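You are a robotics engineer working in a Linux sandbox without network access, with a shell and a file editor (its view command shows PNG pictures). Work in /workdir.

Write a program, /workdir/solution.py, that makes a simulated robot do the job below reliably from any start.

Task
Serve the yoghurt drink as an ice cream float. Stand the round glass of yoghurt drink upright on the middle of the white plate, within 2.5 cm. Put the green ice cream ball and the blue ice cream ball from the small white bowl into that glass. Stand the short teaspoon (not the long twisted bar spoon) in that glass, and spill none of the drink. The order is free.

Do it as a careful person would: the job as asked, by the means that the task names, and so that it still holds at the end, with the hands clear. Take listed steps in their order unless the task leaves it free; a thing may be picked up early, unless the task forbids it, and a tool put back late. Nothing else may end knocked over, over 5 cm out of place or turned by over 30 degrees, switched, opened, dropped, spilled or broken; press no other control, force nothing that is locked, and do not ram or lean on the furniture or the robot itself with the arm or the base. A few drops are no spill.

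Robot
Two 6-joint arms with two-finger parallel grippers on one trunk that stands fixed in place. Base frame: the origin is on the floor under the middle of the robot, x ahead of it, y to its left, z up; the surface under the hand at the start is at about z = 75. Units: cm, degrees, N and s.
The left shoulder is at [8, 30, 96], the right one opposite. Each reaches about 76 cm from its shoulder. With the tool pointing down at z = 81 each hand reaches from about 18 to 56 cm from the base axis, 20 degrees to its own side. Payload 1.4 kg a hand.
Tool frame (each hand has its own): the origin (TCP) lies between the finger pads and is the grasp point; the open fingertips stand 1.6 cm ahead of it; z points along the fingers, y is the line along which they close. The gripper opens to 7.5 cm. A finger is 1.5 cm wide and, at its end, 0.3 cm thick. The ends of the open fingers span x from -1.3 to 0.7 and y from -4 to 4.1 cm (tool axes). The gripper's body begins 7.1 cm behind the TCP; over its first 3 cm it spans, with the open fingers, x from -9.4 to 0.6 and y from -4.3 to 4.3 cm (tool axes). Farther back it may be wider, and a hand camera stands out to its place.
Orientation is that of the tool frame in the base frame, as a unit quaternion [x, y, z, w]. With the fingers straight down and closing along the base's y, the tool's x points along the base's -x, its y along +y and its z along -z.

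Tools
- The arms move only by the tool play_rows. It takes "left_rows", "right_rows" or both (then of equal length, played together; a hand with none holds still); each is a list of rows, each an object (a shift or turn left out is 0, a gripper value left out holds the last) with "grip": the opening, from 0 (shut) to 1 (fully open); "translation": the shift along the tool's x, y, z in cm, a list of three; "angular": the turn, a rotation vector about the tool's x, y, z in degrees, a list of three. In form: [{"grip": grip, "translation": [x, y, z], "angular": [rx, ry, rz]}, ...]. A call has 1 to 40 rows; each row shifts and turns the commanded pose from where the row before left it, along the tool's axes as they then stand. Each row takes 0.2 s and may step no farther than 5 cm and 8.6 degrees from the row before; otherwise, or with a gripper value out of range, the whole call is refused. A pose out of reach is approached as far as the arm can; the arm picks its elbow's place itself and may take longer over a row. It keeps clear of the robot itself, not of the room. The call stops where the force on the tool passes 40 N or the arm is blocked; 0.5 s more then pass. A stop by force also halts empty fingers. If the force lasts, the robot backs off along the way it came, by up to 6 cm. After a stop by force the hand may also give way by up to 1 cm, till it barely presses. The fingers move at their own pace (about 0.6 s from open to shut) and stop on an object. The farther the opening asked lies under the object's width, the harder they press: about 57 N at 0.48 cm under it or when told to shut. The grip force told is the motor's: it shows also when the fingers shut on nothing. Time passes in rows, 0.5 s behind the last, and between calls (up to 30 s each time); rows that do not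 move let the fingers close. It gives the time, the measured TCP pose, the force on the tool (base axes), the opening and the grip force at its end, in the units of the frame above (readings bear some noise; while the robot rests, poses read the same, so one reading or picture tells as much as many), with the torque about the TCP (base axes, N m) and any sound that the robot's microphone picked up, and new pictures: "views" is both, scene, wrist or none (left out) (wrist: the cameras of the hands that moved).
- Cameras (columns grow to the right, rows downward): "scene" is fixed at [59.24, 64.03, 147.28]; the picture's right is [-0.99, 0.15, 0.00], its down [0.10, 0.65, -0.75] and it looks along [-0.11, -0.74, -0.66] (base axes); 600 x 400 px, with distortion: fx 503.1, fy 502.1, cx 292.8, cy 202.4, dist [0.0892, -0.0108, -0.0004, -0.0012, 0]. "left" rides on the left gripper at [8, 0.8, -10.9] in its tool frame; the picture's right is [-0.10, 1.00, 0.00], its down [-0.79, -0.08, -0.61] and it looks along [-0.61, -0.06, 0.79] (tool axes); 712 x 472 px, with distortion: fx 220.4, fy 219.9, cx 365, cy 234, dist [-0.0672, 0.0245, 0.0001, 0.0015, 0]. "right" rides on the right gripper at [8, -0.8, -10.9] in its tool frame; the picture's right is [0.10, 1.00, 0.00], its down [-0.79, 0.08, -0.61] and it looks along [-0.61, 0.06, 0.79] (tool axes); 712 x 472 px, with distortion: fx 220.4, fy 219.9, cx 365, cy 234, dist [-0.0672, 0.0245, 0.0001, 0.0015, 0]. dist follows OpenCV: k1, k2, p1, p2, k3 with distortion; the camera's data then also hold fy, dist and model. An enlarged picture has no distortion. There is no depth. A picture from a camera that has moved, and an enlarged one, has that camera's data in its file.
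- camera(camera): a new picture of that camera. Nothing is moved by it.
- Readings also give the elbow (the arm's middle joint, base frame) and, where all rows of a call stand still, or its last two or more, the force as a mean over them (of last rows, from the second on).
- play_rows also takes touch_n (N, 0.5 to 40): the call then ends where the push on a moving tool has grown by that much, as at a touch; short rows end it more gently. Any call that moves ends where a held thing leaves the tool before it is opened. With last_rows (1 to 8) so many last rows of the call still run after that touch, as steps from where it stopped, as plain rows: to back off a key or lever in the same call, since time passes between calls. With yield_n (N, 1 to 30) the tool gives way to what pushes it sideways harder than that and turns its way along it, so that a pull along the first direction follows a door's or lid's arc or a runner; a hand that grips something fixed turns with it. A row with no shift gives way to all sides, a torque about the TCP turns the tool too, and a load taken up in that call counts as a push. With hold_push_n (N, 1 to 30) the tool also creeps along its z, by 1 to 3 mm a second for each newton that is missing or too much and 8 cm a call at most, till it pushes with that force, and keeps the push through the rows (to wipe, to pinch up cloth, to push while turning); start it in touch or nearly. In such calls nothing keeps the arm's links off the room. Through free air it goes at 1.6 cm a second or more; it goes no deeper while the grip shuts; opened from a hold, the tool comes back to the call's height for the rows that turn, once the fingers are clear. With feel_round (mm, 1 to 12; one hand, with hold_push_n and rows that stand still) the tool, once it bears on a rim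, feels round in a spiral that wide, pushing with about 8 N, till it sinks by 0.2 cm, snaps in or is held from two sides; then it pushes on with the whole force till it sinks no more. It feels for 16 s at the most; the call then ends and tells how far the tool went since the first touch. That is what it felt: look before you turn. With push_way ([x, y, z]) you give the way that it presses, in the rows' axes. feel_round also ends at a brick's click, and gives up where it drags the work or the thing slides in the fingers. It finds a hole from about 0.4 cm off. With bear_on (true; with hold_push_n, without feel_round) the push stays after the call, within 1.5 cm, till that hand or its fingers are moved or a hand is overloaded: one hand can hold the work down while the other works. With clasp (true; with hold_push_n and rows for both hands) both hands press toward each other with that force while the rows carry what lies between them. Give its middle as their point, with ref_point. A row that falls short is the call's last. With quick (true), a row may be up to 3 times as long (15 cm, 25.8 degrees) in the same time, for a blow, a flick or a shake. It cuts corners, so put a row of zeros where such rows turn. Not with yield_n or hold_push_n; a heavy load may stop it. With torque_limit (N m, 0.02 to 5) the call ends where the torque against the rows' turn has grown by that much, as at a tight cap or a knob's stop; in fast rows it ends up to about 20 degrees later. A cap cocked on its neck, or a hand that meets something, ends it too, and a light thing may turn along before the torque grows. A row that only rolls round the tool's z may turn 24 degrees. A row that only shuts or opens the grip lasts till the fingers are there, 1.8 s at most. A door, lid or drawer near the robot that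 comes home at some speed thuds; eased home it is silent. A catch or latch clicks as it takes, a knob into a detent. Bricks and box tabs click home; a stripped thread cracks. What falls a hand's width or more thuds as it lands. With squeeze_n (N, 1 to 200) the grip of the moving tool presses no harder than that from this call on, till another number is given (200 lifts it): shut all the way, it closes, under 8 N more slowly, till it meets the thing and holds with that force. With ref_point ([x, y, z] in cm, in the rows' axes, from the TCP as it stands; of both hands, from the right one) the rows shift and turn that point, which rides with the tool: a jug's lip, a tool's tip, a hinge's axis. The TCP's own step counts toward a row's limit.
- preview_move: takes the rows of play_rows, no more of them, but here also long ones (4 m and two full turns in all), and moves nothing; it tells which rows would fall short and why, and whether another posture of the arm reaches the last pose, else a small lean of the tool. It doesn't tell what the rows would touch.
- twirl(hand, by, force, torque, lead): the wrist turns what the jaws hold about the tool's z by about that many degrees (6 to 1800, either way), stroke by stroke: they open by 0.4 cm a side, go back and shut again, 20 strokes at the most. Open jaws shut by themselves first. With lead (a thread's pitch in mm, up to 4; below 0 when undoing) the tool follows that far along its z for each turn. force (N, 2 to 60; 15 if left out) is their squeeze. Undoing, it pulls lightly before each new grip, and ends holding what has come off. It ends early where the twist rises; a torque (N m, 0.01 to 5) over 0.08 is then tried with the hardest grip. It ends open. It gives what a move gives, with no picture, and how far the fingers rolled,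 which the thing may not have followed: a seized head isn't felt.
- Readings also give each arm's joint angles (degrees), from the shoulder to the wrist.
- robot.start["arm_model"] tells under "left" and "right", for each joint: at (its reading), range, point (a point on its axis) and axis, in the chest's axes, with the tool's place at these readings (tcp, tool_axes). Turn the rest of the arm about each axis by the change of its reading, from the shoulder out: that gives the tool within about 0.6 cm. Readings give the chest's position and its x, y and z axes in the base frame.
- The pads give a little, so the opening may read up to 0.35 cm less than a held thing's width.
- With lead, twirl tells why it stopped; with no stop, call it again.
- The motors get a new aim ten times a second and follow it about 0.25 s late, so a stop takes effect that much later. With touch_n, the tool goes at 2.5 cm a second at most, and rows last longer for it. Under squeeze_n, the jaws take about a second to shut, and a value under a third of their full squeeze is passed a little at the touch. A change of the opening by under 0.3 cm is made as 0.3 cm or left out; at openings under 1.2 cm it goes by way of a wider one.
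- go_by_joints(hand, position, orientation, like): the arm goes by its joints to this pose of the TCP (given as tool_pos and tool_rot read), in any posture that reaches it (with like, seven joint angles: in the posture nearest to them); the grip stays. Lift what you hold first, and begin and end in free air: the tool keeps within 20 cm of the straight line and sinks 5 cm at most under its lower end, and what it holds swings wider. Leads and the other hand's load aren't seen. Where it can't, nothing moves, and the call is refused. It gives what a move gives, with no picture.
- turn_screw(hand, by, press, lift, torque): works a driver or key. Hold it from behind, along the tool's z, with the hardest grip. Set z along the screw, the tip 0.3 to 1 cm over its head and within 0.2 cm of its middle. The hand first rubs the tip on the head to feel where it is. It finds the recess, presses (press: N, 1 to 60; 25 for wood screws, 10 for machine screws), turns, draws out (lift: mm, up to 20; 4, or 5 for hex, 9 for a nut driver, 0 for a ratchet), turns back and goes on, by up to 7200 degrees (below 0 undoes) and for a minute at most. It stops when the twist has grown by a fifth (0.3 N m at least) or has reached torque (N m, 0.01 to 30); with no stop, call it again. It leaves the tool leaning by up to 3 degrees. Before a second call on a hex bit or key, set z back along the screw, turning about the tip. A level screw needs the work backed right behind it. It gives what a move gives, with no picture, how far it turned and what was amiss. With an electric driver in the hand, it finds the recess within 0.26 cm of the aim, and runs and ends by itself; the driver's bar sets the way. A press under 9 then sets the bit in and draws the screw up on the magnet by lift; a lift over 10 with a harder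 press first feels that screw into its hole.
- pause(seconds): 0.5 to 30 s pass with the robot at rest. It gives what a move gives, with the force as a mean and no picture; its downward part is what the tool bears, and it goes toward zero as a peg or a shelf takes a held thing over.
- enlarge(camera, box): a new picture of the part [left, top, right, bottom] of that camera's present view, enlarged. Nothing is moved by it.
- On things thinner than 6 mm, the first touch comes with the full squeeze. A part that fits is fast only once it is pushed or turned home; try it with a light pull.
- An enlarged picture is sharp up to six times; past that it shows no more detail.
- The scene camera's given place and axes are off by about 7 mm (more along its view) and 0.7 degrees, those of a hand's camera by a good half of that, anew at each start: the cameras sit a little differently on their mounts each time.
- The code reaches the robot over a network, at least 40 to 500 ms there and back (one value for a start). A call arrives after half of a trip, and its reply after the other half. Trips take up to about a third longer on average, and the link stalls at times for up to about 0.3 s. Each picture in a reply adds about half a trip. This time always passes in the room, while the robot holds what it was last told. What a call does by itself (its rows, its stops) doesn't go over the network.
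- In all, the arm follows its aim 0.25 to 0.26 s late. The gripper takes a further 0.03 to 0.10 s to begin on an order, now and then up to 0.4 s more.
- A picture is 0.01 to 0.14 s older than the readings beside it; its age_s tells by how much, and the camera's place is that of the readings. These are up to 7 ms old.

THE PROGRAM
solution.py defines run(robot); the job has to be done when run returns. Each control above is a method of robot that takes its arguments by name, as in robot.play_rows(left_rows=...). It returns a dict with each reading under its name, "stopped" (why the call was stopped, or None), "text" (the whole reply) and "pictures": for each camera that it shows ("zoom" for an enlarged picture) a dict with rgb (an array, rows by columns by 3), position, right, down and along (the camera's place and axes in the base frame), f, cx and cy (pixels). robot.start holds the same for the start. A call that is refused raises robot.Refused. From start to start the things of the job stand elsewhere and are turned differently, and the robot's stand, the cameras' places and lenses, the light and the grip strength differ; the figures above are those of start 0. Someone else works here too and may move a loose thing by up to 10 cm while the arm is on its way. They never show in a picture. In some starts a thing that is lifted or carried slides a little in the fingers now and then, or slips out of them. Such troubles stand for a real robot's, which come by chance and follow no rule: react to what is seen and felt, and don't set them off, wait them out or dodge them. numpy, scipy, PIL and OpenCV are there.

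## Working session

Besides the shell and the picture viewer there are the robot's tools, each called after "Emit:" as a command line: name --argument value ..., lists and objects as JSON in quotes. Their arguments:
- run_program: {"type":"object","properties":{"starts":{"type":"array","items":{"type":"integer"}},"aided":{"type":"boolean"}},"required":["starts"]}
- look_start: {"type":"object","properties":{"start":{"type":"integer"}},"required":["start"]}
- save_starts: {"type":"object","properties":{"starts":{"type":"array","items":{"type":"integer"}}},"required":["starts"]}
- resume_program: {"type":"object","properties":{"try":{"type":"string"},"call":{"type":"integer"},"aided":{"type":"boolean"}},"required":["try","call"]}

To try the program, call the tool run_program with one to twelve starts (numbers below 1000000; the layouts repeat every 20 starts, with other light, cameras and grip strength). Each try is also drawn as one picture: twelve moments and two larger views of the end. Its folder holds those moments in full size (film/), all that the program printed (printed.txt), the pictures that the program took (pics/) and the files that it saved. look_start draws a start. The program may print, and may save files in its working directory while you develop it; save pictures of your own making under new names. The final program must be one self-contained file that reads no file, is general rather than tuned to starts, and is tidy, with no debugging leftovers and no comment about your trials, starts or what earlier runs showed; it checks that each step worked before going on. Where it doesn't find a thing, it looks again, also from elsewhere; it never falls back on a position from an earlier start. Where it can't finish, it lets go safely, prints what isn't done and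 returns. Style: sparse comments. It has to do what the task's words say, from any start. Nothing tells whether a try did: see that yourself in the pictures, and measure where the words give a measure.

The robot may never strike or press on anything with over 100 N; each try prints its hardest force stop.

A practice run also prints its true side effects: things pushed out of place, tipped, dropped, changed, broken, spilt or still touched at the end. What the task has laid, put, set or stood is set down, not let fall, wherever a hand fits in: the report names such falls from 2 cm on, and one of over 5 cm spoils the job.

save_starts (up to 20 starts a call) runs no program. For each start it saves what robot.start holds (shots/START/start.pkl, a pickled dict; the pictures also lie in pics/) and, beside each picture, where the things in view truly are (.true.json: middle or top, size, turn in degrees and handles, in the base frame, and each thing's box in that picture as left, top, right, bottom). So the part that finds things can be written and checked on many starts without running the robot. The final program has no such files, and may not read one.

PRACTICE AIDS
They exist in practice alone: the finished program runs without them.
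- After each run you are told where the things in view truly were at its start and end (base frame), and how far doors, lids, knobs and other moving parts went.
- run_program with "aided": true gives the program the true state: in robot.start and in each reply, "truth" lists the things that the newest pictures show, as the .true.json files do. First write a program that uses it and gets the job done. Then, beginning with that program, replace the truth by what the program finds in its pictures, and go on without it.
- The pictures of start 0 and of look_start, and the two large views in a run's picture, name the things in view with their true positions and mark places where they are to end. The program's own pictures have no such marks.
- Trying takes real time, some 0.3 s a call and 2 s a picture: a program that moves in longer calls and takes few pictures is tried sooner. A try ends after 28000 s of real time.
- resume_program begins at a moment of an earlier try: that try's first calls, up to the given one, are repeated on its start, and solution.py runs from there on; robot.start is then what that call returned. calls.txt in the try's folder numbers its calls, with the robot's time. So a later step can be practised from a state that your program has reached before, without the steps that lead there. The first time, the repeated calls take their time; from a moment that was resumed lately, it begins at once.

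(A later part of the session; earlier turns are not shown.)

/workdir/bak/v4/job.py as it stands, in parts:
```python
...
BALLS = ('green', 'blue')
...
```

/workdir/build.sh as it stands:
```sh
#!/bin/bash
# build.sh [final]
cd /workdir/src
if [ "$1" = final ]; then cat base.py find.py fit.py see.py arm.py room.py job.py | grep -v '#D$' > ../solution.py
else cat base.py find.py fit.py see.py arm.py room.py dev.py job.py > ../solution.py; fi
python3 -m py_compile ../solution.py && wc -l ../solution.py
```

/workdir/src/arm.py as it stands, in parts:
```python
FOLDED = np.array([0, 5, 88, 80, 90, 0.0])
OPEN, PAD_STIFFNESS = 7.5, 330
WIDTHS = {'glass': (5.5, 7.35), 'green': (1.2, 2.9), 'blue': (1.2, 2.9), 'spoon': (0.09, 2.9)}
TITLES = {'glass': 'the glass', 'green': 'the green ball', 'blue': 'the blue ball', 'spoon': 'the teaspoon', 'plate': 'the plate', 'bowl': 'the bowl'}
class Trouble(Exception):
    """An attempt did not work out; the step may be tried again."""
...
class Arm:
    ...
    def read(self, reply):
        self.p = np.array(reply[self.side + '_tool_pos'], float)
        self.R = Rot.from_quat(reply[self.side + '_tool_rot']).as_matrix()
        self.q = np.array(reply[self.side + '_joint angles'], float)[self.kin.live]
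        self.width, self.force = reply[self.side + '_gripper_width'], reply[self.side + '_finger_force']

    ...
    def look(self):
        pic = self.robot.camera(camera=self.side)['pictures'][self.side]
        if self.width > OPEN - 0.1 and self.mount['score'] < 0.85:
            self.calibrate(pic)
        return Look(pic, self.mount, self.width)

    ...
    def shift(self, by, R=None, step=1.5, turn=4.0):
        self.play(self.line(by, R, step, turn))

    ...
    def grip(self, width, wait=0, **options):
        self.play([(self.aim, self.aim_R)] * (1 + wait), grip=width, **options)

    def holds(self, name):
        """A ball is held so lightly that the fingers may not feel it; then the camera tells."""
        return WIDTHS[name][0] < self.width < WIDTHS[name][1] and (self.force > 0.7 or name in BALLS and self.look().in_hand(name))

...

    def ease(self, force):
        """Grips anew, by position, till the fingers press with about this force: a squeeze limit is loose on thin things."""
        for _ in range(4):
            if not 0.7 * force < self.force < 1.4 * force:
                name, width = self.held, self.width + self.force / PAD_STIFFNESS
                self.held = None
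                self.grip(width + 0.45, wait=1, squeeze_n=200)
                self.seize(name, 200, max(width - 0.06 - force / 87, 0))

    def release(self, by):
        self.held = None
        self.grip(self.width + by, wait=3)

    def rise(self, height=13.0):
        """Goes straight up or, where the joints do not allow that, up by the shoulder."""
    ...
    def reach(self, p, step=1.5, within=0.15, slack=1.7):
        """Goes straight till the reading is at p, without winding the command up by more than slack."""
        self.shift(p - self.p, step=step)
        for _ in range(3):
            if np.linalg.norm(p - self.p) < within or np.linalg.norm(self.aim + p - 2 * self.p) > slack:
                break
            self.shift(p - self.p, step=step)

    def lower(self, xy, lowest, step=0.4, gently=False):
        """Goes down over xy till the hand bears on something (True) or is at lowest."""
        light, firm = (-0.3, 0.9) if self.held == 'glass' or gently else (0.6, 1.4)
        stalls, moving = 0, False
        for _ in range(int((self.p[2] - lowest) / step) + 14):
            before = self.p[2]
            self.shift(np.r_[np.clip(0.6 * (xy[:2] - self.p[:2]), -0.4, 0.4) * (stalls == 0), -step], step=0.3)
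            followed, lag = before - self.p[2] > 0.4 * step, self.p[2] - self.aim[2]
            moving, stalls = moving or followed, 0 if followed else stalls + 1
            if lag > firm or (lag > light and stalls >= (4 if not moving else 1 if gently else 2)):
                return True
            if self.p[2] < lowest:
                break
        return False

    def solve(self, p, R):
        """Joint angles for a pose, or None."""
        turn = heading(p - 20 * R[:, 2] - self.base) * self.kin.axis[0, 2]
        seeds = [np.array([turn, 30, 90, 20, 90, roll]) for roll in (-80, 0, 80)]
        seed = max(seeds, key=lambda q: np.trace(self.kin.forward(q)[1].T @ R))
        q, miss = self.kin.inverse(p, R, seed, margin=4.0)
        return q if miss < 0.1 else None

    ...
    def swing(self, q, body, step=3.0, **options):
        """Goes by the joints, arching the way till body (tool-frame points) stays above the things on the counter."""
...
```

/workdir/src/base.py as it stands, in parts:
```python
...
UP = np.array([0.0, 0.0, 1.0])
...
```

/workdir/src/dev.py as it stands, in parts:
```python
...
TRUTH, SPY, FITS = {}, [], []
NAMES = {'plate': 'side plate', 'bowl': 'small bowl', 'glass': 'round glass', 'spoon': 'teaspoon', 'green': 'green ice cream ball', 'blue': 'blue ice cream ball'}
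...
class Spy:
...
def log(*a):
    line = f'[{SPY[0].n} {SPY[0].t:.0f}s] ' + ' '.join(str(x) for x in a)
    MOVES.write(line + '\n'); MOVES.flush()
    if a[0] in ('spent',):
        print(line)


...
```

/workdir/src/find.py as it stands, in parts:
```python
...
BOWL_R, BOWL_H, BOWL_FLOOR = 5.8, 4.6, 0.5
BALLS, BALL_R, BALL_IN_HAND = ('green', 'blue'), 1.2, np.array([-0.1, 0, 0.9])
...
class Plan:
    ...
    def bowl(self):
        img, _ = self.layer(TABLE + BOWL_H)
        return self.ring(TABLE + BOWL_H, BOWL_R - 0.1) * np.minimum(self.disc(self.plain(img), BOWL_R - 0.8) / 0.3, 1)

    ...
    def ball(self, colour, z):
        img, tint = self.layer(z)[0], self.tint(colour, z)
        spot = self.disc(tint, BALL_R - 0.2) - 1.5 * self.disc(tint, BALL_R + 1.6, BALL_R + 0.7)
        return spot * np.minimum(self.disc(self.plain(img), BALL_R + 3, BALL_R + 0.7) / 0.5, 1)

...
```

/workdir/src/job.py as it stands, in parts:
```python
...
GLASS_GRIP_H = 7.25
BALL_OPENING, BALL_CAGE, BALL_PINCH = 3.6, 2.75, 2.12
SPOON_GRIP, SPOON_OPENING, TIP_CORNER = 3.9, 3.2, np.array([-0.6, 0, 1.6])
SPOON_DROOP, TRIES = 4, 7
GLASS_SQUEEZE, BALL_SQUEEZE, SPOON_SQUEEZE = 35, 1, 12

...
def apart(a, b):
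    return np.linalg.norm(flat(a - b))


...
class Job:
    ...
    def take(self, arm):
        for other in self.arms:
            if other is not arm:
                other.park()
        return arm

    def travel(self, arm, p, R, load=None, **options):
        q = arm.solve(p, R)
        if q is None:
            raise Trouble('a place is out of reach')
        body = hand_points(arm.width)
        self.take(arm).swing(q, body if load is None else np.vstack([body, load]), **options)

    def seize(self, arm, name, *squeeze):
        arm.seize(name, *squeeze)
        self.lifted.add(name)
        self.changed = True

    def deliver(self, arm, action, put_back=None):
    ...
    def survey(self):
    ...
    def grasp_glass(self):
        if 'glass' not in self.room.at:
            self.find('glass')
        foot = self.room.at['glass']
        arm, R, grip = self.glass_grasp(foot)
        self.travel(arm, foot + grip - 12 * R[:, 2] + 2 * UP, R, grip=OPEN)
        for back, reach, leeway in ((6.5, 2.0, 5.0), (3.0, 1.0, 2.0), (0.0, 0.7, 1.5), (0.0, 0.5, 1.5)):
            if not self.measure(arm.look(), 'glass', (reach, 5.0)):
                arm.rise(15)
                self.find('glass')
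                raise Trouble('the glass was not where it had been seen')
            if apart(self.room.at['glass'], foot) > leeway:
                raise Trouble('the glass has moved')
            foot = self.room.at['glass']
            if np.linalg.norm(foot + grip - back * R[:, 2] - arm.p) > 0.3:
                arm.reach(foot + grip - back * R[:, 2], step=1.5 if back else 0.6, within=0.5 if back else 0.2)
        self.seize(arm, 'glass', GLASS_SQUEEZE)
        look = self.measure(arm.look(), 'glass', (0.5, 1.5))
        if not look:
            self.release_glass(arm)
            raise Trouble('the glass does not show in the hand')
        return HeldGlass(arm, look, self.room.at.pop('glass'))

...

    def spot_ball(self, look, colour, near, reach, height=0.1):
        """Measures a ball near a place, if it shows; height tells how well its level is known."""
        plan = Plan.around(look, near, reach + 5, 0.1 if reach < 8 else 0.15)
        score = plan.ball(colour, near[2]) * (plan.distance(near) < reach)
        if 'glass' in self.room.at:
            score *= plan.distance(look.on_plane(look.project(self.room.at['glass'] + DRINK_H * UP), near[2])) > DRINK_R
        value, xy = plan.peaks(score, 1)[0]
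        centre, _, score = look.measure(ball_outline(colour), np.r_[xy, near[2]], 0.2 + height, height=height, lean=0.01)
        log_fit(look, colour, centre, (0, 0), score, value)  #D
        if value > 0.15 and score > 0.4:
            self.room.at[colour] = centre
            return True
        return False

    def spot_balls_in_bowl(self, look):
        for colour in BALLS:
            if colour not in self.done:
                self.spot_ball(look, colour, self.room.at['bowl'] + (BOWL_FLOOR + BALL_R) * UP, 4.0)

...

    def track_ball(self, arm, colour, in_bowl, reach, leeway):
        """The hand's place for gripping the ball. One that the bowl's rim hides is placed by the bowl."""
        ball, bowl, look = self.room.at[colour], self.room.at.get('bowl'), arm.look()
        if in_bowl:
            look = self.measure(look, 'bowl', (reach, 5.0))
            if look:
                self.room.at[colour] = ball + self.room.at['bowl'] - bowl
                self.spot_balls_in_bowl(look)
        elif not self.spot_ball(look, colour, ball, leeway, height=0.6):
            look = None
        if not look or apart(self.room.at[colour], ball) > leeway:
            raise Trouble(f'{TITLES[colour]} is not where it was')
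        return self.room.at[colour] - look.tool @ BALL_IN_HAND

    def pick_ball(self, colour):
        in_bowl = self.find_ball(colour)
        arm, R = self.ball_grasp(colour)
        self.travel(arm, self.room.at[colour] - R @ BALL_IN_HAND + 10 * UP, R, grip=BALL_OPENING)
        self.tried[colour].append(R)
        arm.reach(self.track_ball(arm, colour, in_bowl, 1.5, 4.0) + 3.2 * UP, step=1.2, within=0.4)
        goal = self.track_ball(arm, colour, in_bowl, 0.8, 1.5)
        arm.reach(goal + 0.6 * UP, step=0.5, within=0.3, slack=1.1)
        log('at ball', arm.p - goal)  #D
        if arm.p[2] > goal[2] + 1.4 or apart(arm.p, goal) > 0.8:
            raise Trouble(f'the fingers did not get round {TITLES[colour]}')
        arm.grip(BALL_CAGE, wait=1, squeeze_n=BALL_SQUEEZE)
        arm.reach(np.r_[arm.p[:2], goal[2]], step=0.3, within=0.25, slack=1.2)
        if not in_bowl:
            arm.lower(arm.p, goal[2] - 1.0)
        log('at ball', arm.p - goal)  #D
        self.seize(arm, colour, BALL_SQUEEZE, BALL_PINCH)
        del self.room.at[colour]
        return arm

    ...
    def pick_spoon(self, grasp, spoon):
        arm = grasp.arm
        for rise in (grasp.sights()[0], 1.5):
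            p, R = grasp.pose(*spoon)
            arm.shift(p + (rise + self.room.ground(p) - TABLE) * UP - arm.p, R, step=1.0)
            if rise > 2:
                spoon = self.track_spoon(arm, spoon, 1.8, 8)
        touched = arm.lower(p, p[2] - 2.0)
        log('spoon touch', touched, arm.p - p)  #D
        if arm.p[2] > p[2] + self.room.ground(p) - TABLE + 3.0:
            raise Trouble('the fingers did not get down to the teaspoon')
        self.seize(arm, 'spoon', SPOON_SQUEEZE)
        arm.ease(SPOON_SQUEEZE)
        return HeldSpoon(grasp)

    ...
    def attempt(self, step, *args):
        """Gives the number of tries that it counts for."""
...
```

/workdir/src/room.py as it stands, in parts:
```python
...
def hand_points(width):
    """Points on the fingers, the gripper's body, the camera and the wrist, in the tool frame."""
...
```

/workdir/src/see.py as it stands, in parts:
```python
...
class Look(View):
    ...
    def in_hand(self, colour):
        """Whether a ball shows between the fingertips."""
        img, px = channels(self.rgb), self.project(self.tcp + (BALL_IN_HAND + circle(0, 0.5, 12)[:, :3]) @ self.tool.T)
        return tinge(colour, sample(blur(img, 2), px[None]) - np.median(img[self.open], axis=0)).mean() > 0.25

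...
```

```bash
cd /workdir; for r in 025_start14 025_start2 025_start9 026_start12 026_start14 026_start2; do echo == $r; cat runs/$r/printed.txt | cut -c1-330 | head -12; done; grep -n "left the tool\|lost its load" runs/01[1-5]*/moves.txt runs/027*/moves.txt | cut -c1-200 | sed 's/  */ /g' | head -50
```

```text
== 025_start14
7 left (-4.4, 15, 1, 0) shut 0.76/29.6 | up tilt7 dz-1.1 0.76/29.4 | later tilt7 dz-1.1 0.76/29.0
12 left (-4.4, 15, 1, 0) shut 0.77/13.4 | up tilt7 dz-1.1 0.77/12.7 | later tilt9 dz-1.4 0.77/13.2
7 left (-4.4, 15, 1, 0) shut 0.77/8.2 | up tilt19 dz-1.2 0.77/8.6 | later tilt20 dz-1.2 0.77/8.7
18 left (-4.4, 15, 1, 0) shut 0.74/41.2 | up tilt15 dz-1.1 0.74/40.6
   trouble the left arm halted: stopped in row 5 (left hand): the held thing left the tool; the commanded pose is now the measured one
turn grip 0.56 8.2
12 left (-4.4, 25, 1, 0) shut 0.83/27.7 | up tilt176 dz-1.2 0.83/27.0 | later tilt175 dz-1.4 0.83/27.2
7 left (-4.4, 25, 1, 0) shut 0.81/36.0 | up tilt176 dz-1.2 0.81/35.5 | later tilt175 dz-1.3 0.81/35.5
== 025_start2
   trouble the teaspoon is not where it was
turn grip 0.61 49.8
12 right (-4.4, 25, 1, 0) shut 0.76/42.4 | up tilt5 dz-0.9 0.76/42.3 | later tilt7 dz-1.4 0.76/42.5
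7 right (-4.4, 25, 1, 0) shut 0.81/29.7
   trouble the right arm halted: stopped in row 10 (right hand): the held thing left the tool; the commanded pose is now the measured one
18 right (-4.4, 25, 1, 0) shut 0.79/19.6 | up tilt22 dz-0.9 0.79/19.2
   trouble the right hand lost its load
turn grip 0.61 14.0
12 left (-4.4, 15, 1, 0) shut 0.89/8.8 | up tilt177 dz-1.3 0.89/9.5 | later tilt176 dz-1.3 0.89/9.5
7 left (-4.4, 20, 1, 0) shut 0.89/8.4 | up tilt177 dz-1.3 0.89/8.2 | later tilt170 dz-1.9 0.89/8.0
== 025_start9
   trouble the teaspoon is not where it was
12 left (-4.4, 25, 1, 0) shut 0.79/20.8 | up tilt1 dz-1.3 0.79/19.8 | later tilt2 dz-1.4 0.79/20.4
7 left (-4.4, 25, 1, 0) shut 0.76/35.3 | up tilt9 dz-1.3 0.76/35.8 | later tilt9 dz-1.4 0.76/35.2
18 left (-4.4, 10, 1, 0) shut 0.76/38.3 | up tilt14 dz-1.1 0.76/38.5 | later tilt14 dz-1.2 0.76/38.4
   trouble the teaspoon is not where it was
   trouble the teaspoon is not where it was
== 026_start12
left 15 shut t90 0.27/8.2 | s7 t89 0.23/21.9 | s7p t90 0.23/28.5 | s200p t89 0.3/7.0 | up t88 dz-0.4 0.3/7.7 | later t89 dz-0.5 0.3/7.4
left 10 shut t18 0.72/35.2 | s7 t18 0.72/34.5 | s7p t18 0.72/34.1 | s200p t18 0.8/6.6 | s12p t18 0.76/21.8 | up t17 dz-0.8 0.76/21.2 | later t18 dz-0.9 0.76/21.9
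left 15 shut t18 0.72/32.9 | s7 t18 0.72/35.4 | s7p t18 0.72/35.4 | s200p t18 0.8/7.4 | up t17 dz-0.8 0.8/7.3 | later t18 dz-0.9 0.8/7.2
left 10 shut t18 0.72/31.7 | s7 t18 0.72/33.1 | s7p t18 0.72/33.4 | s200p t18 0.8/6.8 | s12p t18 0.72/38.7 | up t18 dz-0.8 0.72/38.5 | later t19 dz-0.9 0.72/38.5
   trouble the left arm halted: stopped in row 2 (left hand): the held thing left the tool; the commanded pose is now the measured one
== 026_start14
   trouble the teaspoon is not where it was
left 25 shut t0 0.9/5.6 | s7 t0 0.83/23.7 | s7p t0 0.85/19.5 | s200p t0 0.83/31.6 | s12p t0 0.83/30.8 | up t1 dz-1.2 0.83/30.7 | later t3 dz-1.4 0.83/30.7
   trouble the teaspoon was not found
   trouble the teaspoon was not found
== 026_start2
left 25 shut t16 0.68/49.8 | s7 t12 0.72/42.0 | s7p t13 0.7/35.3 | s200p t13 0.76/9.1 | up t11 dz-1.3 0.75/9.1 | later t13 dz-1.3 0.75/9.2
left 25 shut t18 0.75/11.2 | s7 t18 0.72/31.2 | s7p t18 0.7/38.1 | s200p t18 0.76/8.6 | s12p t17 0.73/24.5
   trouble the left arm halted: stopped in row 10 (left hand): the held thing left the tool; the commanded pose is now the measured one
left 25 shut t4 0.82/6.3 | s7 t5 0.75/21.9 | s7p t5 0.73/33.3 | s200p t6 0.79/8.0 | up t13 dz-1.9 0.79/7.5 | later t17 dz-2.3 0.79/8.1
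   trouble the teaspoon is not where it was
runs/011_start11/moves.txt:185: . 147 l n=13 p=[26.68 7.54 85.84] lag=[-0.24 0.11 -2.27] [ 0.1 0.8 -0.1] F=[0.2, 0.4, -1.0] w=0.0 41.8 stopped in row 11 (left hand): the held thing left the tool
runs/011_start11/moves.txt:186:[148 234s] trouble the left arm stopped: stopped in row 11 (left hand): the held thing left the tool; the commanded pose is now the measured one
runs/011_start2/moves.txt:278: . 198 r n=13 p=[45.29 8.16 84.63] lag=[-0.12 -0.3 -3.1 ] [-0.1 1.4 -0.3] F=[0.4, -0.8, 0.1] w=0.0 46.0 stopped in row 11 (right hand): the held thing left the tool
runs/011_start2/moves.txt:279:[199 404s] trouble the right arm stopped: stopped in row 11 (right hand): the held thing left the tool; the commanded pose is now the measured one
runs/013_start10/moves.txt:86: . 65 r n=6 p=[ 33.12 -16.33 77.32] lag=[0.13 0.1 0.1 ] [ 0. -0.2 -0.1] F=[0.3, 0.3, -1.0] w=1.78 6.0 stopped in row 3 (right hand): the held thing left the tool; t
runs/013_start10/moves.txt:87:[66 113s] trouble the right arm halted: stopped in row 3 (right hand): the held thing left the tool; the commanded pose is now the measured one
runs/013_start10/moves.txt:109: . 79 r n=6 p=[ 34.58 -12.3 77.15] lag=[-0.02 0.09 0.26] [ 0.1 -0.1 0.1] F=[-2.8, -1.8, 1.4] w=1.81 5.6 stopped in row 5 (right hand): the held thing left the to
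runs/013_start10/moves.txt:110:[80 137s] trouble the right arm halted: stopped in row 5 (right hand): the held thing left the tool; the commanded pose is now the measured one
runs/013_start11/moves.txt:82: . 62 r n=6 p=[ 33.26 -30.56 77.52] lag=[ 0.22 -0.06 0.24] [ 0. -0.4 -0.1] F=[0.5, -1.8, 1.6] w=1.98 3.4 stopped in row 3 (right hand): the held thing left the tool
runs/013_start11/moves.txt:83:[63 90s] trouble the right arm halted: stopped in row 3 (right hand): the held thing left the tool; the commanded pose is now the measured one
runs/013_start11/moves.txt:104: . 75 r n=6 p=[ 34.98 -26.61 77.81] lag=[ 0.17 -0.08 0.27] [ 0.2 -0.4 0. ] F=[-0.7, -1.0, 2.7] w=1.81 6.4 stopped in row 4 (right hand): the held thing left the to
runs/013_start11/moves.txt:105:[76 114s] trouble the right arm halted: stopped in row 4 (right hand): the held thing left the tool; the commanded pose is now the measured one
runs/013_start11/moves.txt:126: . 89 r n=6 p=[ 31.94 -26.54 77.92] lag=[ 0.19 0.14 -0. ] [ 0.3 -0.7 0.2] F=[1.0, 1.0, 0.4] w=1.81 5.9 stopped in row 4 (right hand): the held thing left the tool
runs/013_start11/moves.txt:127:[90 136s] trouble the right arm halted: stopped in row 4 (right hand): the held thing left the tool; the commanded pose is now the measured one
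runs/013_start11/moves.txt:149: . 103 r n=6 p=[ 35.14 -26.46 77.43] lag=[ 0.01 -0.03 0.32] [ 0.2 0. -0.1] F=[0.6, 0.5, 2.8] w=1.98 0.0 stopped in row 4 (right hand): the held thing left the too
runs/013_start11/moves.txt:150:[104 158s] trouble the right arm halted: stopped in row 4 (right hand): the held thing left the tool; the commanded pose is now the measured one
runs/013_start11/moves.txt:171: . 117 r n=6 p=[ 31.39 -29.17 77.71] lag=[0.14 0.05 0.09] [ 0. -0.3 0.1] F=[-1.7, -0.4, 1.3] w=1.81 6.0 stopped in row 5 (right hand): the held thing left the tool
runs/013_start11/moves.txt:172:[118 179s] trouble the right arm halted: stopped in row 5 (right hand): the held thing left the tool; the commanded pose is now the measured one
runs/013_start11/moves.txt:233: . 157 r n=6 p=[ 33.62 -27.4 77.53] lag=[0.25 0.06 0.25] [ 0.1 -0.5 -0.1] F=[-1.0, 0.4, 0.8] w=1.58 5.3 stopped in row 3 (right hand): the held thing left the tool;
runs/013_start11/moves.txt:234:[158 245s] trouble the right arm halted: stopped in row 3 (right hand): the held thing left the tool; the commanded pose is now the measured one
runs/013_start11/moves.txt:253: . 172 r n=6 p=[ 33.62 -27.45 77.65] lag=[ 0.23 -0.07 0.23] [ 0.1 -0.6 0.2] F=[-1.0, 0.7, 1.9] w=1.67 2.2 stopped in row 5 (right hand): the held thing left the to
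runs/013_start11/moves.txt:254:[173 267s] trouble the right arm halted: stopped in row 5 (right hand): the held thing left the tool; the commanded pose is now the measured one
runs/013_start11/moves.txt:273: . 187 r n=6 p=[ 33.53 -27.27 77.61] lag=[ 0.17 -0.04 0.1 ] [-0.2 -0.2 -0.1] F=[-0.5, 0.2, -0.1] w=1.65 2.6 stopped in row 4 (right hand): the held thing left the t
runs/013_start11/moves.txt:274:[188 293s] trouble the right arm halted: stopped in row 4 (right hand): the held thing left the tool; the commanded pose is now the measured one
runs/013_start11/moves.txt:293: . 202 r n=6 p=[ 33.38 -27.56 77.64] lag=[-0.1 -0.09 0.14] [-0.2 -0.1 0. ] F=[0.0, 0.6, 0.2] w=1.81 0.0 stopped in row 4 (right hand): the held thing left the too
runs/013_start11/moves.txt:294:[203 320s] trouble the right arm halted: stopped in row 4 (right hand): the held thing left the tool; the commanded pose is now the measured one
runs/013_start13/moves.txt:84: . 64 r n=6 p=[ 33.16 -17.05 77.4 ] lag=[0.25 0.05 0.28] [ 0.2 -0.5 -0.1] F=[0.0, 0.1, 2.2] w=1.77 6.4 stopped in row 5 (right hand): the held thing left the tool; th
runs/013_start13/moves.txt:85:[65 106s] trouble the right arm halted: stopped in row 5 (right hand): the held thing left the tool; the commanded pose is now the measured one
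runs/013_start13/moves.txt:106: . 77 r n=6 p=[ 34.77 -13.08 77.1 ] lag=[0. 0.02 0.18] [ 0.1 -0.1 -0.2] F=[-2.9, -0.6, 0.7] w=1.77 5.7 stopped in row 4 (right hand): the held thing left the tool;
runs/013_start13/moves.txt:107:[78 128s] trouble the right arm halted: stopped in row 4 (right hand): the held thing left the tool; the commanded pose is now the measured one
runs/013_start13/moves.txt:159: . 110 r n=6 p=[ 33.72 -12.56 77.18] lag=[0.32 0.11 0.34] [ 0.2 -0.8 -0.3] F=[0.2, 0.2, 1.6] w=1.58 5.5 stopped in row 4 (right hand): the held thing left the tool; 
runs/013_start13/moves.txt:160:[111 183s] trouble the right arm halted: stopped in row 4 (right hand): the held thing left the tool; the commanded pose is now the measured one
runs/013_start13/moves.txt:226: . 157 r n=6 p=[ 32.98 -11.4 77.14] lag=[ 0.47 -0.04 0.58] [ 0.2 -0.5 -0. ] F=[-0.1, -0.3, 0.4] w=1.8 0.0 stopped in row 4 (right hand): the held thing left the to
runs/013_start13/moves.txt:227:[158 258s] trouble the right arm halted: stopped in row 4 (right hand): the held thing left the tool; the commanded pose is now the measured one
runs/013_start13/moves.txt:323: . 237 l n=2 p=[34.27 7.69 85.55] lag=[ 0.15 -0.25 0.29] [-0. 0.1 0.1] F=[-0.2, -0.3, 1.3] w=0.0 45.7 stopped in row 2 (left hand): the held thing left the tool;
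runs/013_start13/moves.txt:324:[238 394s] trouble the left arm halted: stopped in row 2 (left hand): the held thing left the tool; the commanded pose is now the measured one
runs/013_start14/moves.txt:84: . 62 r n=6 p=[ 33.02 -31.03 77.1 ] lag=[0.72 0.27 0.31] [ 0.8 -1.3 0. ] F=[0.3, -0.3, 0.0] w=1.87 6.1 stopped in row 5 (right hand): the held thing left the tool; t
runs/013_start14/moves.txt:85:[63 101s] trouble the right arm halted: stopped in row 5 (right hand): the held thing left the tool; the commanded pose is now the measured one
runs/013_start14/moves.txt:105: . 75 r n=6 p=[ 30.87 -28.89 77.49] lag=[ 0.32 -0.19 0.15] [-0.3 -0.6 -0. ] F=[0.4, 0.4, 1.3] w=1.82 6.8 stopped in row 5 (right hand): the held thing left the tool
runs/013_start14/moves.txt:106:[76 124s] trouble the right arm halted: stopped in row 5 (right hand): the held thing left the tool; the commanded pose is now the measured one
runs/013_start14/moves.txt:127: . 89 r n=6 p=[ 32.54 -31.88 77.39] lag=[ 0.18 -0.04 0.3 ] [-0. -0.5 0.1] F=[0.1, 0.4, 2.4] w=1.98 2.7 stopped in row 5 (right hand): the held thing left the tool
runs/013_start14/moves.txt:128:[90 146s] trouble the right arm halted: stopped in row 5 (right hand): the held thing left the tool; the commanded pose is now the measured one
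runs/013_start19/moves.txt:90: . 67 r n=6 p=[ 32.55 -26.07 77.39] lag=[0.04 0.12 0.3 ] [-0.1 -0.2 -0.1] F=[1.6, -0.7, 0.7] w=1.8 8.4 stopped in row 5 (right hand): the held thing left the tool; th
runs/013_start19/moves.txt:91:[68 112s] trouble the right arm halted: stopped in row 5 (right hand): the held thing left the tool; the commanded pose is now the measured one
runs/013_start19/moves.txt:149: . 106 r n=6 p=[ 31.82 -25.9 77.4 ] lag=[0.12 0.09 0.07] [-0.1 -0.3 -0. ] F=[0.9, -0.2, 0.4] w=1.67 2.7 stopped in row 4 (right hand): the held thing left the tool;
runs/013_start19/moves.txt:150:[107 176s] trouble the right arm halted: stopped in row 4 (right hand): the held thing left the tool; the commanded pose is now the measured one
runs/013_start19/moves.txt:169: . 121 r n=6 p=[ 31.63 -25.53 77.29] lag=[0.41 0.27 0.5 ] [ 0.6 -1.2 -0.1] F=[-0.5, 0.4, 0.6] w=1.63 0.0 stopped in row 5 (right hand): the held thing left the tool;
runs/013_start19/moves.txt:170:[122 199s] trouble the right arm halted: stopped in row 5 (right hand): the held thing left the tool; the commanded pose is now the measured one
runs/013_start2/moves.txt:83: . 62 r n=6 p=[ 32.88 -26.23 77.69] lag=[0.18 0.03 0.12] [ 0.1 -0.3 -0.2] F=[-0.3, -0.8, 1.0] w=1.99 3.4 stopped in row 3 (right hand): the held thing left the tool; t
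runs/013_start2/moves.txt:84:[63 120s] trouble the right arm halted: stopped in row 3 (right hand): the held thing left the tool; the commanded pose is now the measured one
```

```bash
cd /workdir; mkdir -p bak/v5; cp src/{base,find,fit,see,arm,room,dev,job}.py bak/v5/; python3 - <<'EOF'
import re
def sub(f,a,b):
    s=open(f).read(); assert s.count(a)==1,(f,a,s.count(a)); open(f,'w').write(s.replace(a,b))
A,J='src/arm.py','src/job.py'
sub(A,'''    def ease(self, force):
        """Grips anew, by position, till the fingers press with about this force: a squeeze limit is loose on thin things."""
        for _ in range(4):
            if not 0.7 * force < self.force < 1.4 * force:
                name, width = self.held, self.width + self.force / PAD_STIFFNESS
                self.held = None
                self.grip(width + 0.45, wait=1, squeeze_n=200)
                self.seize(name, 200, max(width - 0.06 - force / 87, 0))
''','''    def ease(self):
        """Grips anew, by position, till the fingers press moderately: a squeeze limit is loose on thin things."""
        for _ in range(4):
            if not 6.5 < self.force < 20:
                name, width = self.held, self.width + self.force / PAD_STIFFNESS
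                self.held = None
                self.grip(width + 0.45, wait=1, squeeze_n=200)
                self.seize(name, 200, max(width - 0.17, 0))

    def pinch(self, name):
        """Closes on a ball in short steps, since the fingers dent it at the end of a longer one."""
        for gap in (0.15, 0.1, 0.1):
            with contextlib.suppress(Halted):
                self.grip(2 * BALL_R + gap, squeeze_n=200)
                self.grip(2 * BALL_R - 0.07, wait=2, squeeze_n=1)
            if self.force > 0.6 and self.holds(name):
                self.held, self.took = name, (self.p, self.R)
                return
            self.grip(BALL_CAGE, squeeze_n=200)
        raise Trouble(f'{TITLES[name]} was missed')
''')
sub(A,'''OPEN, PAD_STIFFNESS = 7.5, 330''','''OPEN, BALL_OPENING, BALL_CAGE, PAD_STIFFNESS = 7.5, 3.6, 2.9, 330''')
sub(A,'''        for _ in range(int((self.p[2] - lowest) / step) + 14):
            before = self.p[2]
''','''        for _ in range(int((self.p[2] - lowest) / step) + 14):
            if self.p[2] < lowest:
                break
            before = self.p[2]
''')
sub(A,'''                return True
            if self.p[2] < lowest:
                break
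        return False''','''                return True
        return False''')
sub(A,'''(self.force > 0.7 or name in BALLS''','''(self.force > 0.6 or name in BALLS''')
sub(J,'''BALL_OPENING, BALL_CAGE, BALL_PINCH = 3.6, 2.75, 2.12
''','')
sub(J,'''GLASS_SQUEEZE, BALL_SQUEEZE, SPOON_SQUEEZE = 35, 1, 12''','''GLASS_SQUEEZE, SPOON_SQUEEZE = 35, 12''')
sub(J,'''    def travel(self, arm, p, R, load=None, **options):
        q = arm.solve(p, R)
        if q is None:
            raise Trouble('a place is out of reach')
        body = hand_points(arm.width)
        self.take(arm).swing(q, body if load is None else np.vstack([body, load]), **options)

    def seize(self, arm, name, *squeeze):
        arm.seize(name, *squeeze)
        self.lifted.add(name)
        self.changed = True
''','''    def travel(self, arm, p, R, load=None, grip=None, step=3.0):
        q = arm.solve(p, R)
        if q is None:
            raise Trouble('a place is out of reach')
        body, options = hand_points(arm.width), {} if grip is None else {'grip': grip, 'squeeze_n': 200}
        self.take(arm).swing(q, body if load is None else np.vstack([body, load]), step, **options)

    def note_load(self, arm):
        self.lifted.add(arm.held)
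        self.changed = True
''')
sub(J,'''        self.seize(arm, 'glass', GLASS_SQUEEZE)
''','''        arm.seize('glass', GLASS_SQUEEZE)
        self.note_load(arm)
''')
sub(J,'''        self.seize(arm, 'spoon', SPOON_SQUEEZE)
        arm.ease(SPOON_SQUEEZE)
''','''        arm.seize('spoon', SPOON_SQUEEZE)
        self.note_load(arm)
        arm.ease()
''')
sub(J,'''        arm.reach(self.track_ball(arm, colour, in_bowl, 1.5, 4.0) + 3.2 * UP, step=1.2, within=0.4)
        goal = self.track_ball(arm, colour, in_bowl, 0.8, 1.5)
        arm.reach(goal + 0.6 * UP, step=0.5, within=0.3, slack=1.1)
        log('at ball', arm.p - goal)  #D
        if arm.p[2] > goal[2] + 1.4 or apart(arm.p, goal) > 0.8:
            raise Trouble(f'the fingers did not get round {TITLES[colour]}')
        arm.grip(BALL_CAGE, wait=1, squeeze_n=BALL_SQUEEZE)
        arm.reach(np.r_[arm.p[:2], goal[2]], step=0.3, within=0.25, slack=1.2)
        if not in_bowl:
            arm.lower(arm.p, goal[2] - 1.0)
        log('at ball', arm.p - goal)  #D
        self.seize(arm, colour, BALL_SQUEEZE, BALL_PINCH)
''','''        arm.shift(self.track_ball(arm, colour, in_bowl, 1.5, 4.0, 0.4) + 3.2 * UP - arm.p, step=1.2)
        arm.grip(BALL_OPENING, wait=1)
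        goal = self.track_ball(arm, colour, in_bowl, 0.8, 1.5, 0.58)
        arm.shift(goal + 1.6 * UP - arm.p, step=0.5)
        arm.lower(goal, goal[2] + 0.85, step=0.3)
        log('at ball', arm.p - goal)  #D
        if arm.p[2] > goal[2] + 1.3 or apart(arm.p, goal) > 0.8:
            raise Trouble(f'the fingers did not get round {TITLES[colour]}')
        arm.grip(BALL_CAGE, wait=1)
        arm.lower(arm.p, goal[2] + (0.2 if in_bowl else -1.0), step=0.25)
        log('at ball', arm.p - goal)  #D
        arm.pinch(colour)
        self.note_load(arm)
''')
sub(J,'''    def spot_ball(self, look, colour, near, reach, height=0.1):''','''    def spot_ball(self, look, colour, near, reach, height=0.1, least=0.4):''')
sub(J,'''        if value > 0.15 and score > 0.4:''','''        if value > 0.15 and score > least:''')
sub(J,'''    def spot_balls_in_bowl(self, look):''','''    def spot_balls_in_bowl(self, look, least=0.4):''')
sub(J,'''(BOWL_FLOOR + BALL_R) * UP, 4.0)''','''(BOWL_FLOOR + BALL_R) * UP, 4.0, least=least)''')
sub(J,'''    def track_ball(self, arm, colour, in_bowl, reach, leeway):
        """The hand's place for gripping the ball. One that the bowl's rim hides is placed by the bowl."""''','''    def track_ball(self, arm, colour, in_bowl, reach, leeway, least):
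        """The hand's place for gripping the ball. One that shows less clearly than least is placed by the bowl."""''')
sub(J,'''                self.room.at[colour] = ball + self.room.at['bowl'] - bowl
                self.spot_balls_in_bowl(look)''','''                for name in set(BALLS) & set(self.room.at):
                    self.room.at[name] = self.room.at[name] + self.room.at['bowl'] - bowl
                self.spot_balls_in_bowl(look, least)''')
EOF
./build.sh; grep -n "\.reach(\|slack" src/job.py src/arm.py
```

```text
1662 ../solution.py
src/job.py:140:        arm.reach(p + 1.5 * UP, step=0.8)
src/job.py:269:                arm.reach(foot + grip - back * R[:, 2], step=1.5 if back else 0.6, within=0.5 if back else 0.2)
src/job.py:492:            arm.reach(self.room.at['glass'] + spot + (9.2 + rise) * UP, step=0.7, within=0.3)
src/job.py:641:            arm.reach(goal + 11.0 * UP, step=1.0, within=0.3)
src/arm.py:176:    def reach(self, p, step=1.5, within=0.15, slack=1.7):
src/arm.py:177:        """Goes straight till the reading is at p, without winding the command up by more than slack."""
src/arm.py:180:            if np.linalg.norm(p - self.p) < within or np.linalg.norm(self.aim + p - 2 * self.p) > slack:
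```

```bash
cd /workdir; python3 - <<'EOF'
def sub(f,a,b):
    s=open(f).read(); assert s.count(a)==1,(f,a,s.count(a)); open(f,'w').write(s.replace(a,b))
A,J='src/arm.py','src/job.py'
sub(J,'''        arm.grip(BALL_OPENING, wait=1)
''','')
sub(A,'''    def reach(self, p, step=1.5, within=0.15, slack=1.7):
        """Goes straight till the reading is at p, without winding the command up by more than slack."""''','''    def reach(self, p, step=1.5, within=0.15):
        """Goes straight till the reading is at p, without winding the command far past it."""''')
sub(A,'''> slack:''','''> 1.7:''')
EOF
cat > src/e9.py <<'EOF'


def run(robot):
    robot = Spy(robot)
    job = Job(robot)
    job.survey()

    def z(name):
        robot.camera(camera='scene')
        return TRUTH[NAMES[name]]['centre']

    def cycle(colour):
        arm = job.pick_ball(colour)
        p, got = arm.p, (arm.width, arm.force)
        arm.rise()
        print(colour, arm.side, 'held', got, (arm.width, arm.force), 'in hand', arm.look().in_hand(colour), end=' ')
        arm.shift(p + 1.2 * UP - arm.p, step=0.8)
        arm.lower(p, p[2] + 0.4, step=0.3)
        arm.release(0.8)
        arm.rise()
        job.tried[colour].clear()
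        print(z(colour), z('bowl'))
    for colour in BALLS * 2:
        job.attempt(cycle, colour)
EOF
cd src; cat base.py find.py fit.py see.py arm.py room.py dev.py job.py e9.py > ../solution.py
```

```text
(no output)
```

Emit:
run_program --starts '[29,49,32,34]' --aided true

```text
start 29: the program ran to its end; ended at 256 s after 157 calls; force stops 0; side effects: ball blue is still touched; picture: runs/033_start29/film.png
truly, at the start (base frame, cm): round glass middle [71.5, 34.9, 79.6], turned -45.0 degrees; side plate middle [46.5, 14.2, 76.0], turned -161.0 degrees; green ice cream ball middle [59.4, -5.7, 76.7], turned -45.0 degrees; blue ice cream ball middle [58.0, -1.4, 76.7], turned -45.0 degrees; teaspoon middle [24.7, 15.3, 75.7], turned -130.0 degrees; glass top [71.5, 34.9, 75.4], turned -45.0 degrees; mug middle [23.0, 43.5, 79.7], turned 155.0 degrees; opened yoghurt bottle middle [40.0, 47.0, 79.9], turned 125.0 degrees; small bowl middle [58.7, -3.5, 77.3], turned -45.0 degrees; tall glass middle [17.0, 52.3, 82.5], turned -45.0 degrees; paper straw middle [10.0, 56.8, 85.8], turned -39.0 degrees; paper straw middle [10.6, 58.0, 85.8], turned -5.0 degrees; paper straw middle [10.7, 58.9, 85.8], turned 8.0 degrees; paper straw middle [4.6, 58.3, 85.8], turned -170.0 degrees; foil lid of the white yoghurt bottle middle [65.0, 45.2, 84.6]; paper straw middle [9.0, 61.5, 85.8], turned 60.0 degrees
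truly, at the end (base frame, cm): round glass middle [71.5, 34.9, 79.6], turned -45.0 degrees; side plate middle [46.5, 14.2, 76.0], turned -161.0 degrees; green ice cream ball middle [59.6, -5.2, 76.7], turned -44.0 degrees; blue ice cream ball middle [58.2, -1.6, 85.1], turned -47.0 degrees; teaspoon middle [24.7, 15.3, 75.7], turned -130.0 degrees; small bowl middle [58.7, -3.6, 77.3], turned -45.0 degrees; paper straw middle [10.6, 58.0, 85.8], turned -5.0 degrees; paper straw middle [10.0, 56.8, 85.8], turned -39.0 degrees; paper straw middle [10.7, 58.9, 85.8], turned 8.0 degrees; tall glass middle [17.0, 52.3, 82.5], turned -45.0 degrees; paper straw middle [9.0, 61.5, 85.8], turned 60.0 degrees; milk carton middle [20.2, 69.6, 86.6], turned -33.0 degrees; mug middle [23.0, 43.5, 79.7], turned 155.0 degrees; paper straw middle [7.7, 61.8, 85.8], turned 93.0 degrees; paper straw middle [4.6, 58.3, 85.8], turned -170.0 degrees; paper straw middle [4.6, 59.2, 85.8], turned 179.0 degrees
truly, parts that move: syrup pump slides from 0 (shut) to 13 (open) mm: -0 at the start, -0 to -0 on the way, -0 at the end
green left held (2.16, 1.2) (2.16, 1.1) in hand True [59.4, -5.3, 76.7] [58.7, -3.5, 77.3]
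blue right held (2.24, 0.9) (2.24, 0.7) in hand True [58.3, -1.4, 76.7] [58.7, -3.5, 77.3]
green left held (2.19, 1.2) (2.19, 1.0) in hand True [59.6, -5.2, 76.7] [58.7, -3.6, 77.3]
blue right held (2.21, 1.0) (2.21, 1.1) in hand True trying again: the right hand lost its load

start 49: the program ran to its end; ended at 275 s after 149 calls; force stops 0; side effects: none; picture: runs/033_start49/film.png
truly, at the start (base frame, cm): round glass middle [71.5, 34.9, 79.6], turned -45.0 degrees; side plate middle [46.5, 14.2, 76.0], turned -161.0 degrees; green ice cream ball middle [59.4, -5.7, 76.7], turned -45.0 degrees; blue ice cream ball middle [58.0, -1.4, 76.7], turned -45.0 degrees; teaspoon middle [24.7, 15.3, 75.7], turned -130.0 degrees; glass top [71.5, 34.9, 75.4], turned -45.0 degrees; mug middle [23.0, 43.5, 79.7], turned 155.0 degrees; opened yoghurt bottle middle [40.0, 47.0, 79.9], turned 125.0 degrees; small bowl middle [58.7, -3.5, 77.3], turned -45.0 degrees; tall glass middle [17.0, 52.3, 82.5], turned -45.0 degrees; crumpled foil lid middle [47.3, 44.8, 75.3], turned 7.0 degrees; paper straw middle [10.0, 56.8, 85.8], turned -39.0 degrees; paper straw middle [10.6, 58.0, 85.8], turned -5.0 degrees; paper straw middle [10.7, 58.9, 85.8], turned 8.0 degrees; paper straw middle [10.1, 60.6, 85.8], turned 31.0 degrees; paper straw middle [4.6, 58.3, 85.8], turned -170.0 degrees
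truly, at the end (base frame, cm): round glass middle [71.5, 34.9, 79.6], turned -45.0 degrees; side plate middle [46.5, 14.2, 76.0], turned -161.0 degrees; green ice cream ball middle [58.3, -0.6, 76.7], turned 73.0 degrees; blue ice cream ball middle [56.1, -1.7, 76.7], turned 134.0 degrees; teaspoon middle [24.7, 15.3, 75.7], turned -130.0 degrees; glass top [71.5, 34.9, 75.4], turned -45.0 degrees; small bowl middle [58.2, -3.3, 77.3], turned -45.0 degrees; lid middle [20.2, 69.6, 98.1], turned -33.0 degrees; paper straw middle [10.6, 58.0, 85.8], turned -5.0 degrees; paper straw middle [10.0, 56.8, 85.8], turned -39.0 degrees; paper straw middle [10.7, 58.9, 85.8], turned 8.0 degrees; tall glass middle [17.0, 52.3, 82.5], turned -45.0 degrees; paper straw middle [10.5, 59.8, 85.8], turned 19.0 degrees; paper straw middle [10.1, 60.6, 85.8], turned 31.0 degrees; paper straw middle [9.0, 61.5, 85.8], turned 60.0 degrees; milk carton middle [20.2, 69.6, 86.6], turned -33.0 degrees
green left held (2.21, 1.4) (2.21, 1.2) in hand True [59.8, -5.6, 76.7] [58.7, -3.5, 77.3]
blue right held (2.18, 1.7) (2.18, 1.7) in hand True [57.6, -1.3, 76.7] [58.7, -3.5, 77.3]
green left held (2.24, 0.9) (2.24, 0.7) in hand True [59.8, -5.3, 76.7] [58.7, -3.5, 77.3]
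blue right held (2.31, 0.8) (2.31, 0.9) in hand True [56.1, -1.7, 76.7] [58.2, -3.3, 77.3]

start 32: the program ran to its end; ended at 188 s after 133 calls; force stops 0; side effects: none; picture: runs/033_start32/film.png
truly, at the start (base frame, cm): round glass middle [70.2, 4.1, 79.6], turned -90.0 degrees; side plate middle [26.4, 7.6, 76.0], turned -98.0 degrees; green ice cream ball middle [33.0, -16.0, 76.7], turned -90.0 degrees; blue ice cream ball middle [35.0, -12.0, 76.7], turned -90.0 degrees; teaspoon middle [33.2, 24.2, 75.7], turned -142.0 degrees; glass top [70.2, 4.1, 75.4], turned -90.0 degrees; small bowl middle [34.0, -14.0, 77.3], turned -90.0 degrees; mug middle [42.0, 44.5, 79.7], turned 110.0 degrees; opened yoghurt bottle middle [56.5, 35.0, 79.9], turned 80.0 degrees; bar spoon middle [38.0, -40.0, 75.4], turned -90.0 degrees
truly, at the end (base frame, cm): round glass middle [70.2, 4.1, 79.6], turned -90.0 degrees; side plate middle [26.4, 7.6, 76.0], turned -98.0 degrees; green ice cream ball middle [31.3, -14.1, 76.7], turned 54.0 degrees; blue ice cream ball middle [34.5, -11.3, 76.7], turned -100.0 degrees; teaspoon middle [33.2, 24.2, 75.7], turned -142.0 degrees; glass top [70.2, 4.1, 75.4], turned -90.0 degrees; small bowl middle [33.9, -13.8, 77.3], turned -88.0 degrees; mug middle [42.0, 44.5, 79.7], turned 110.0 degrees; bar spoon middle [38.0, -40.0, 75.4], turned -90.0 degrees; crumpled foil lid middle [67.1, -21.1, 75.4], turned -88.0 degrees; opened yoghurt bottle middle [56.5, 35.0, 79.9], turned 80.0 degrees
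green right held (2.21, 3.2) (2.15, 1.4) in hand True [32.7, -16.2, 76.7] [33.9, -14.1, 77.3]
blue right held (2.21, 1.3) (2.21, 0.8) in hand True [34.7, -11.9, 76.7] [33.9, -14.1, 77.3]
green right held (2.21, 0.7) (2.21, 1.0) in hand True [32.8, -16.2, 76.7] [33.9, -14.1, 77.3]
blue right held (2.18, 1.4) (2.18, 1.6) in hand True [34.5, -11.3, 76.7] [33.9, -13.8, 77.3]

start 34: the program ran to its end; ended at 185 s after 129 calls; force stops 0; side effects: none; picture: runs/033_start34/film.png
truly, at the start (base frame, cm): round glass middle [70.2, -10.9, 79.6], turned -90.0 degrees; side plate middle [27.4, -4.3, 76.0], turned 16.0 degrees; green ice cream ball middle [33.0, -31.0, 76.7], turned -90.0 degrees; blue ice cream ball middle [35.0, -27.0, 76.7], turned -90.0 degrees; teaspoon middle [24.2, 15.3, 75.7], turned -152.0 degrees; glass top [70.2, -10.9, 75.4], turned -90.0 degrees; mug middle [42.0, 29.5, 79.7], turned 110.0 degrees; small bowl middle [34.0, -29.0, 77.3], turned -90.0 degrees; paper straw middle [42.3, 48.1, 85.8], turned -84.0 degrees; tall glass middle [44.0, 40.0, 82.5], turned -90.0 degrees; paper straw middle [43.5, 48.5, 85.8], turned -50.0 degrees; paper straw middle [44.3, 49.1, 85.8], turned -37.0 degrees; paper straw middle [44.7, 49.8, 85.8], turned -26.0 degrees; paper straw middle [39.5, 53.0, 85.8], turned 145.0 degrees; paper straw middle [45.0, 50.7, 85.8], turned -14.0 degrees; paper straw middle [40.2, 53.6, 85.8], turned 134.0 degrees
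truly, at the end (base frame, cm): round glass middle [70.2, -10.9, 79.6], turned -90.0 degrees; side plate middle [27.4, -4.3, 76.0], turned 16.0 degrees; green ice cream ball middle [31.4, -28.1, 76.7], turned 155.0 degrees; blue ice cream ball middle [33.3, -26.1, 76.7], turned -130.0 degrees; teaspoon middle [24.2, 15.3, 75.7], turned -152.0 degrees; glass top [70.2, -10.9, 75.4], turned -90.0 degrees; small bowl middle [34.0, -28.6, 77.3], turned -86.0 degrees; paper straw middle [39.5, 53.0, 85.8], turned 145.0 degrees; paper straw middle [40.2, 53.6, 85.8], turned 134.0 degrees; paper straw middle [42.3, 48.1, 85.8], turned -84.0 degrees; paper straw middle [43.5, 48.5, 85.8], turned -50.0 degrees; paper straw middle [44.2, 53.2, 85.8], turned 48.0 degrees; paper straw middle [44.3, 49.1, 85.8], turned -37.0 degrees; paper straw middle [44.7, 49.8, 85.8], turned -26.0 degrees; paper straw middle [44.8, 52.1, 85.8], turned 15.0 degrees; paper straw middle [45.0, 50.7, 85.8], turned -14.0 degrees
green right held (2.16, 1.4) (2.16, 1.4) in hand True [32.1, -30.6, 76.7] [34.0, -29.0, 77.3]
blue right held (2.24, 1.3) (2.24, 0.6) in hand True [34.3, -26.4, 76.7] [34.0, -28.9, 77.3]
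green right held (2.21, 1.3) (2.21, 0.8) in hand True [31.7, -28.6, 76.7] [34.0, -28.9, 77.3]
blue right held (2.18, 1.2) (2.18, 1.2) in hand True [33.3, -26.1, 76.7] [34.0, -28.6, 77.3]
```

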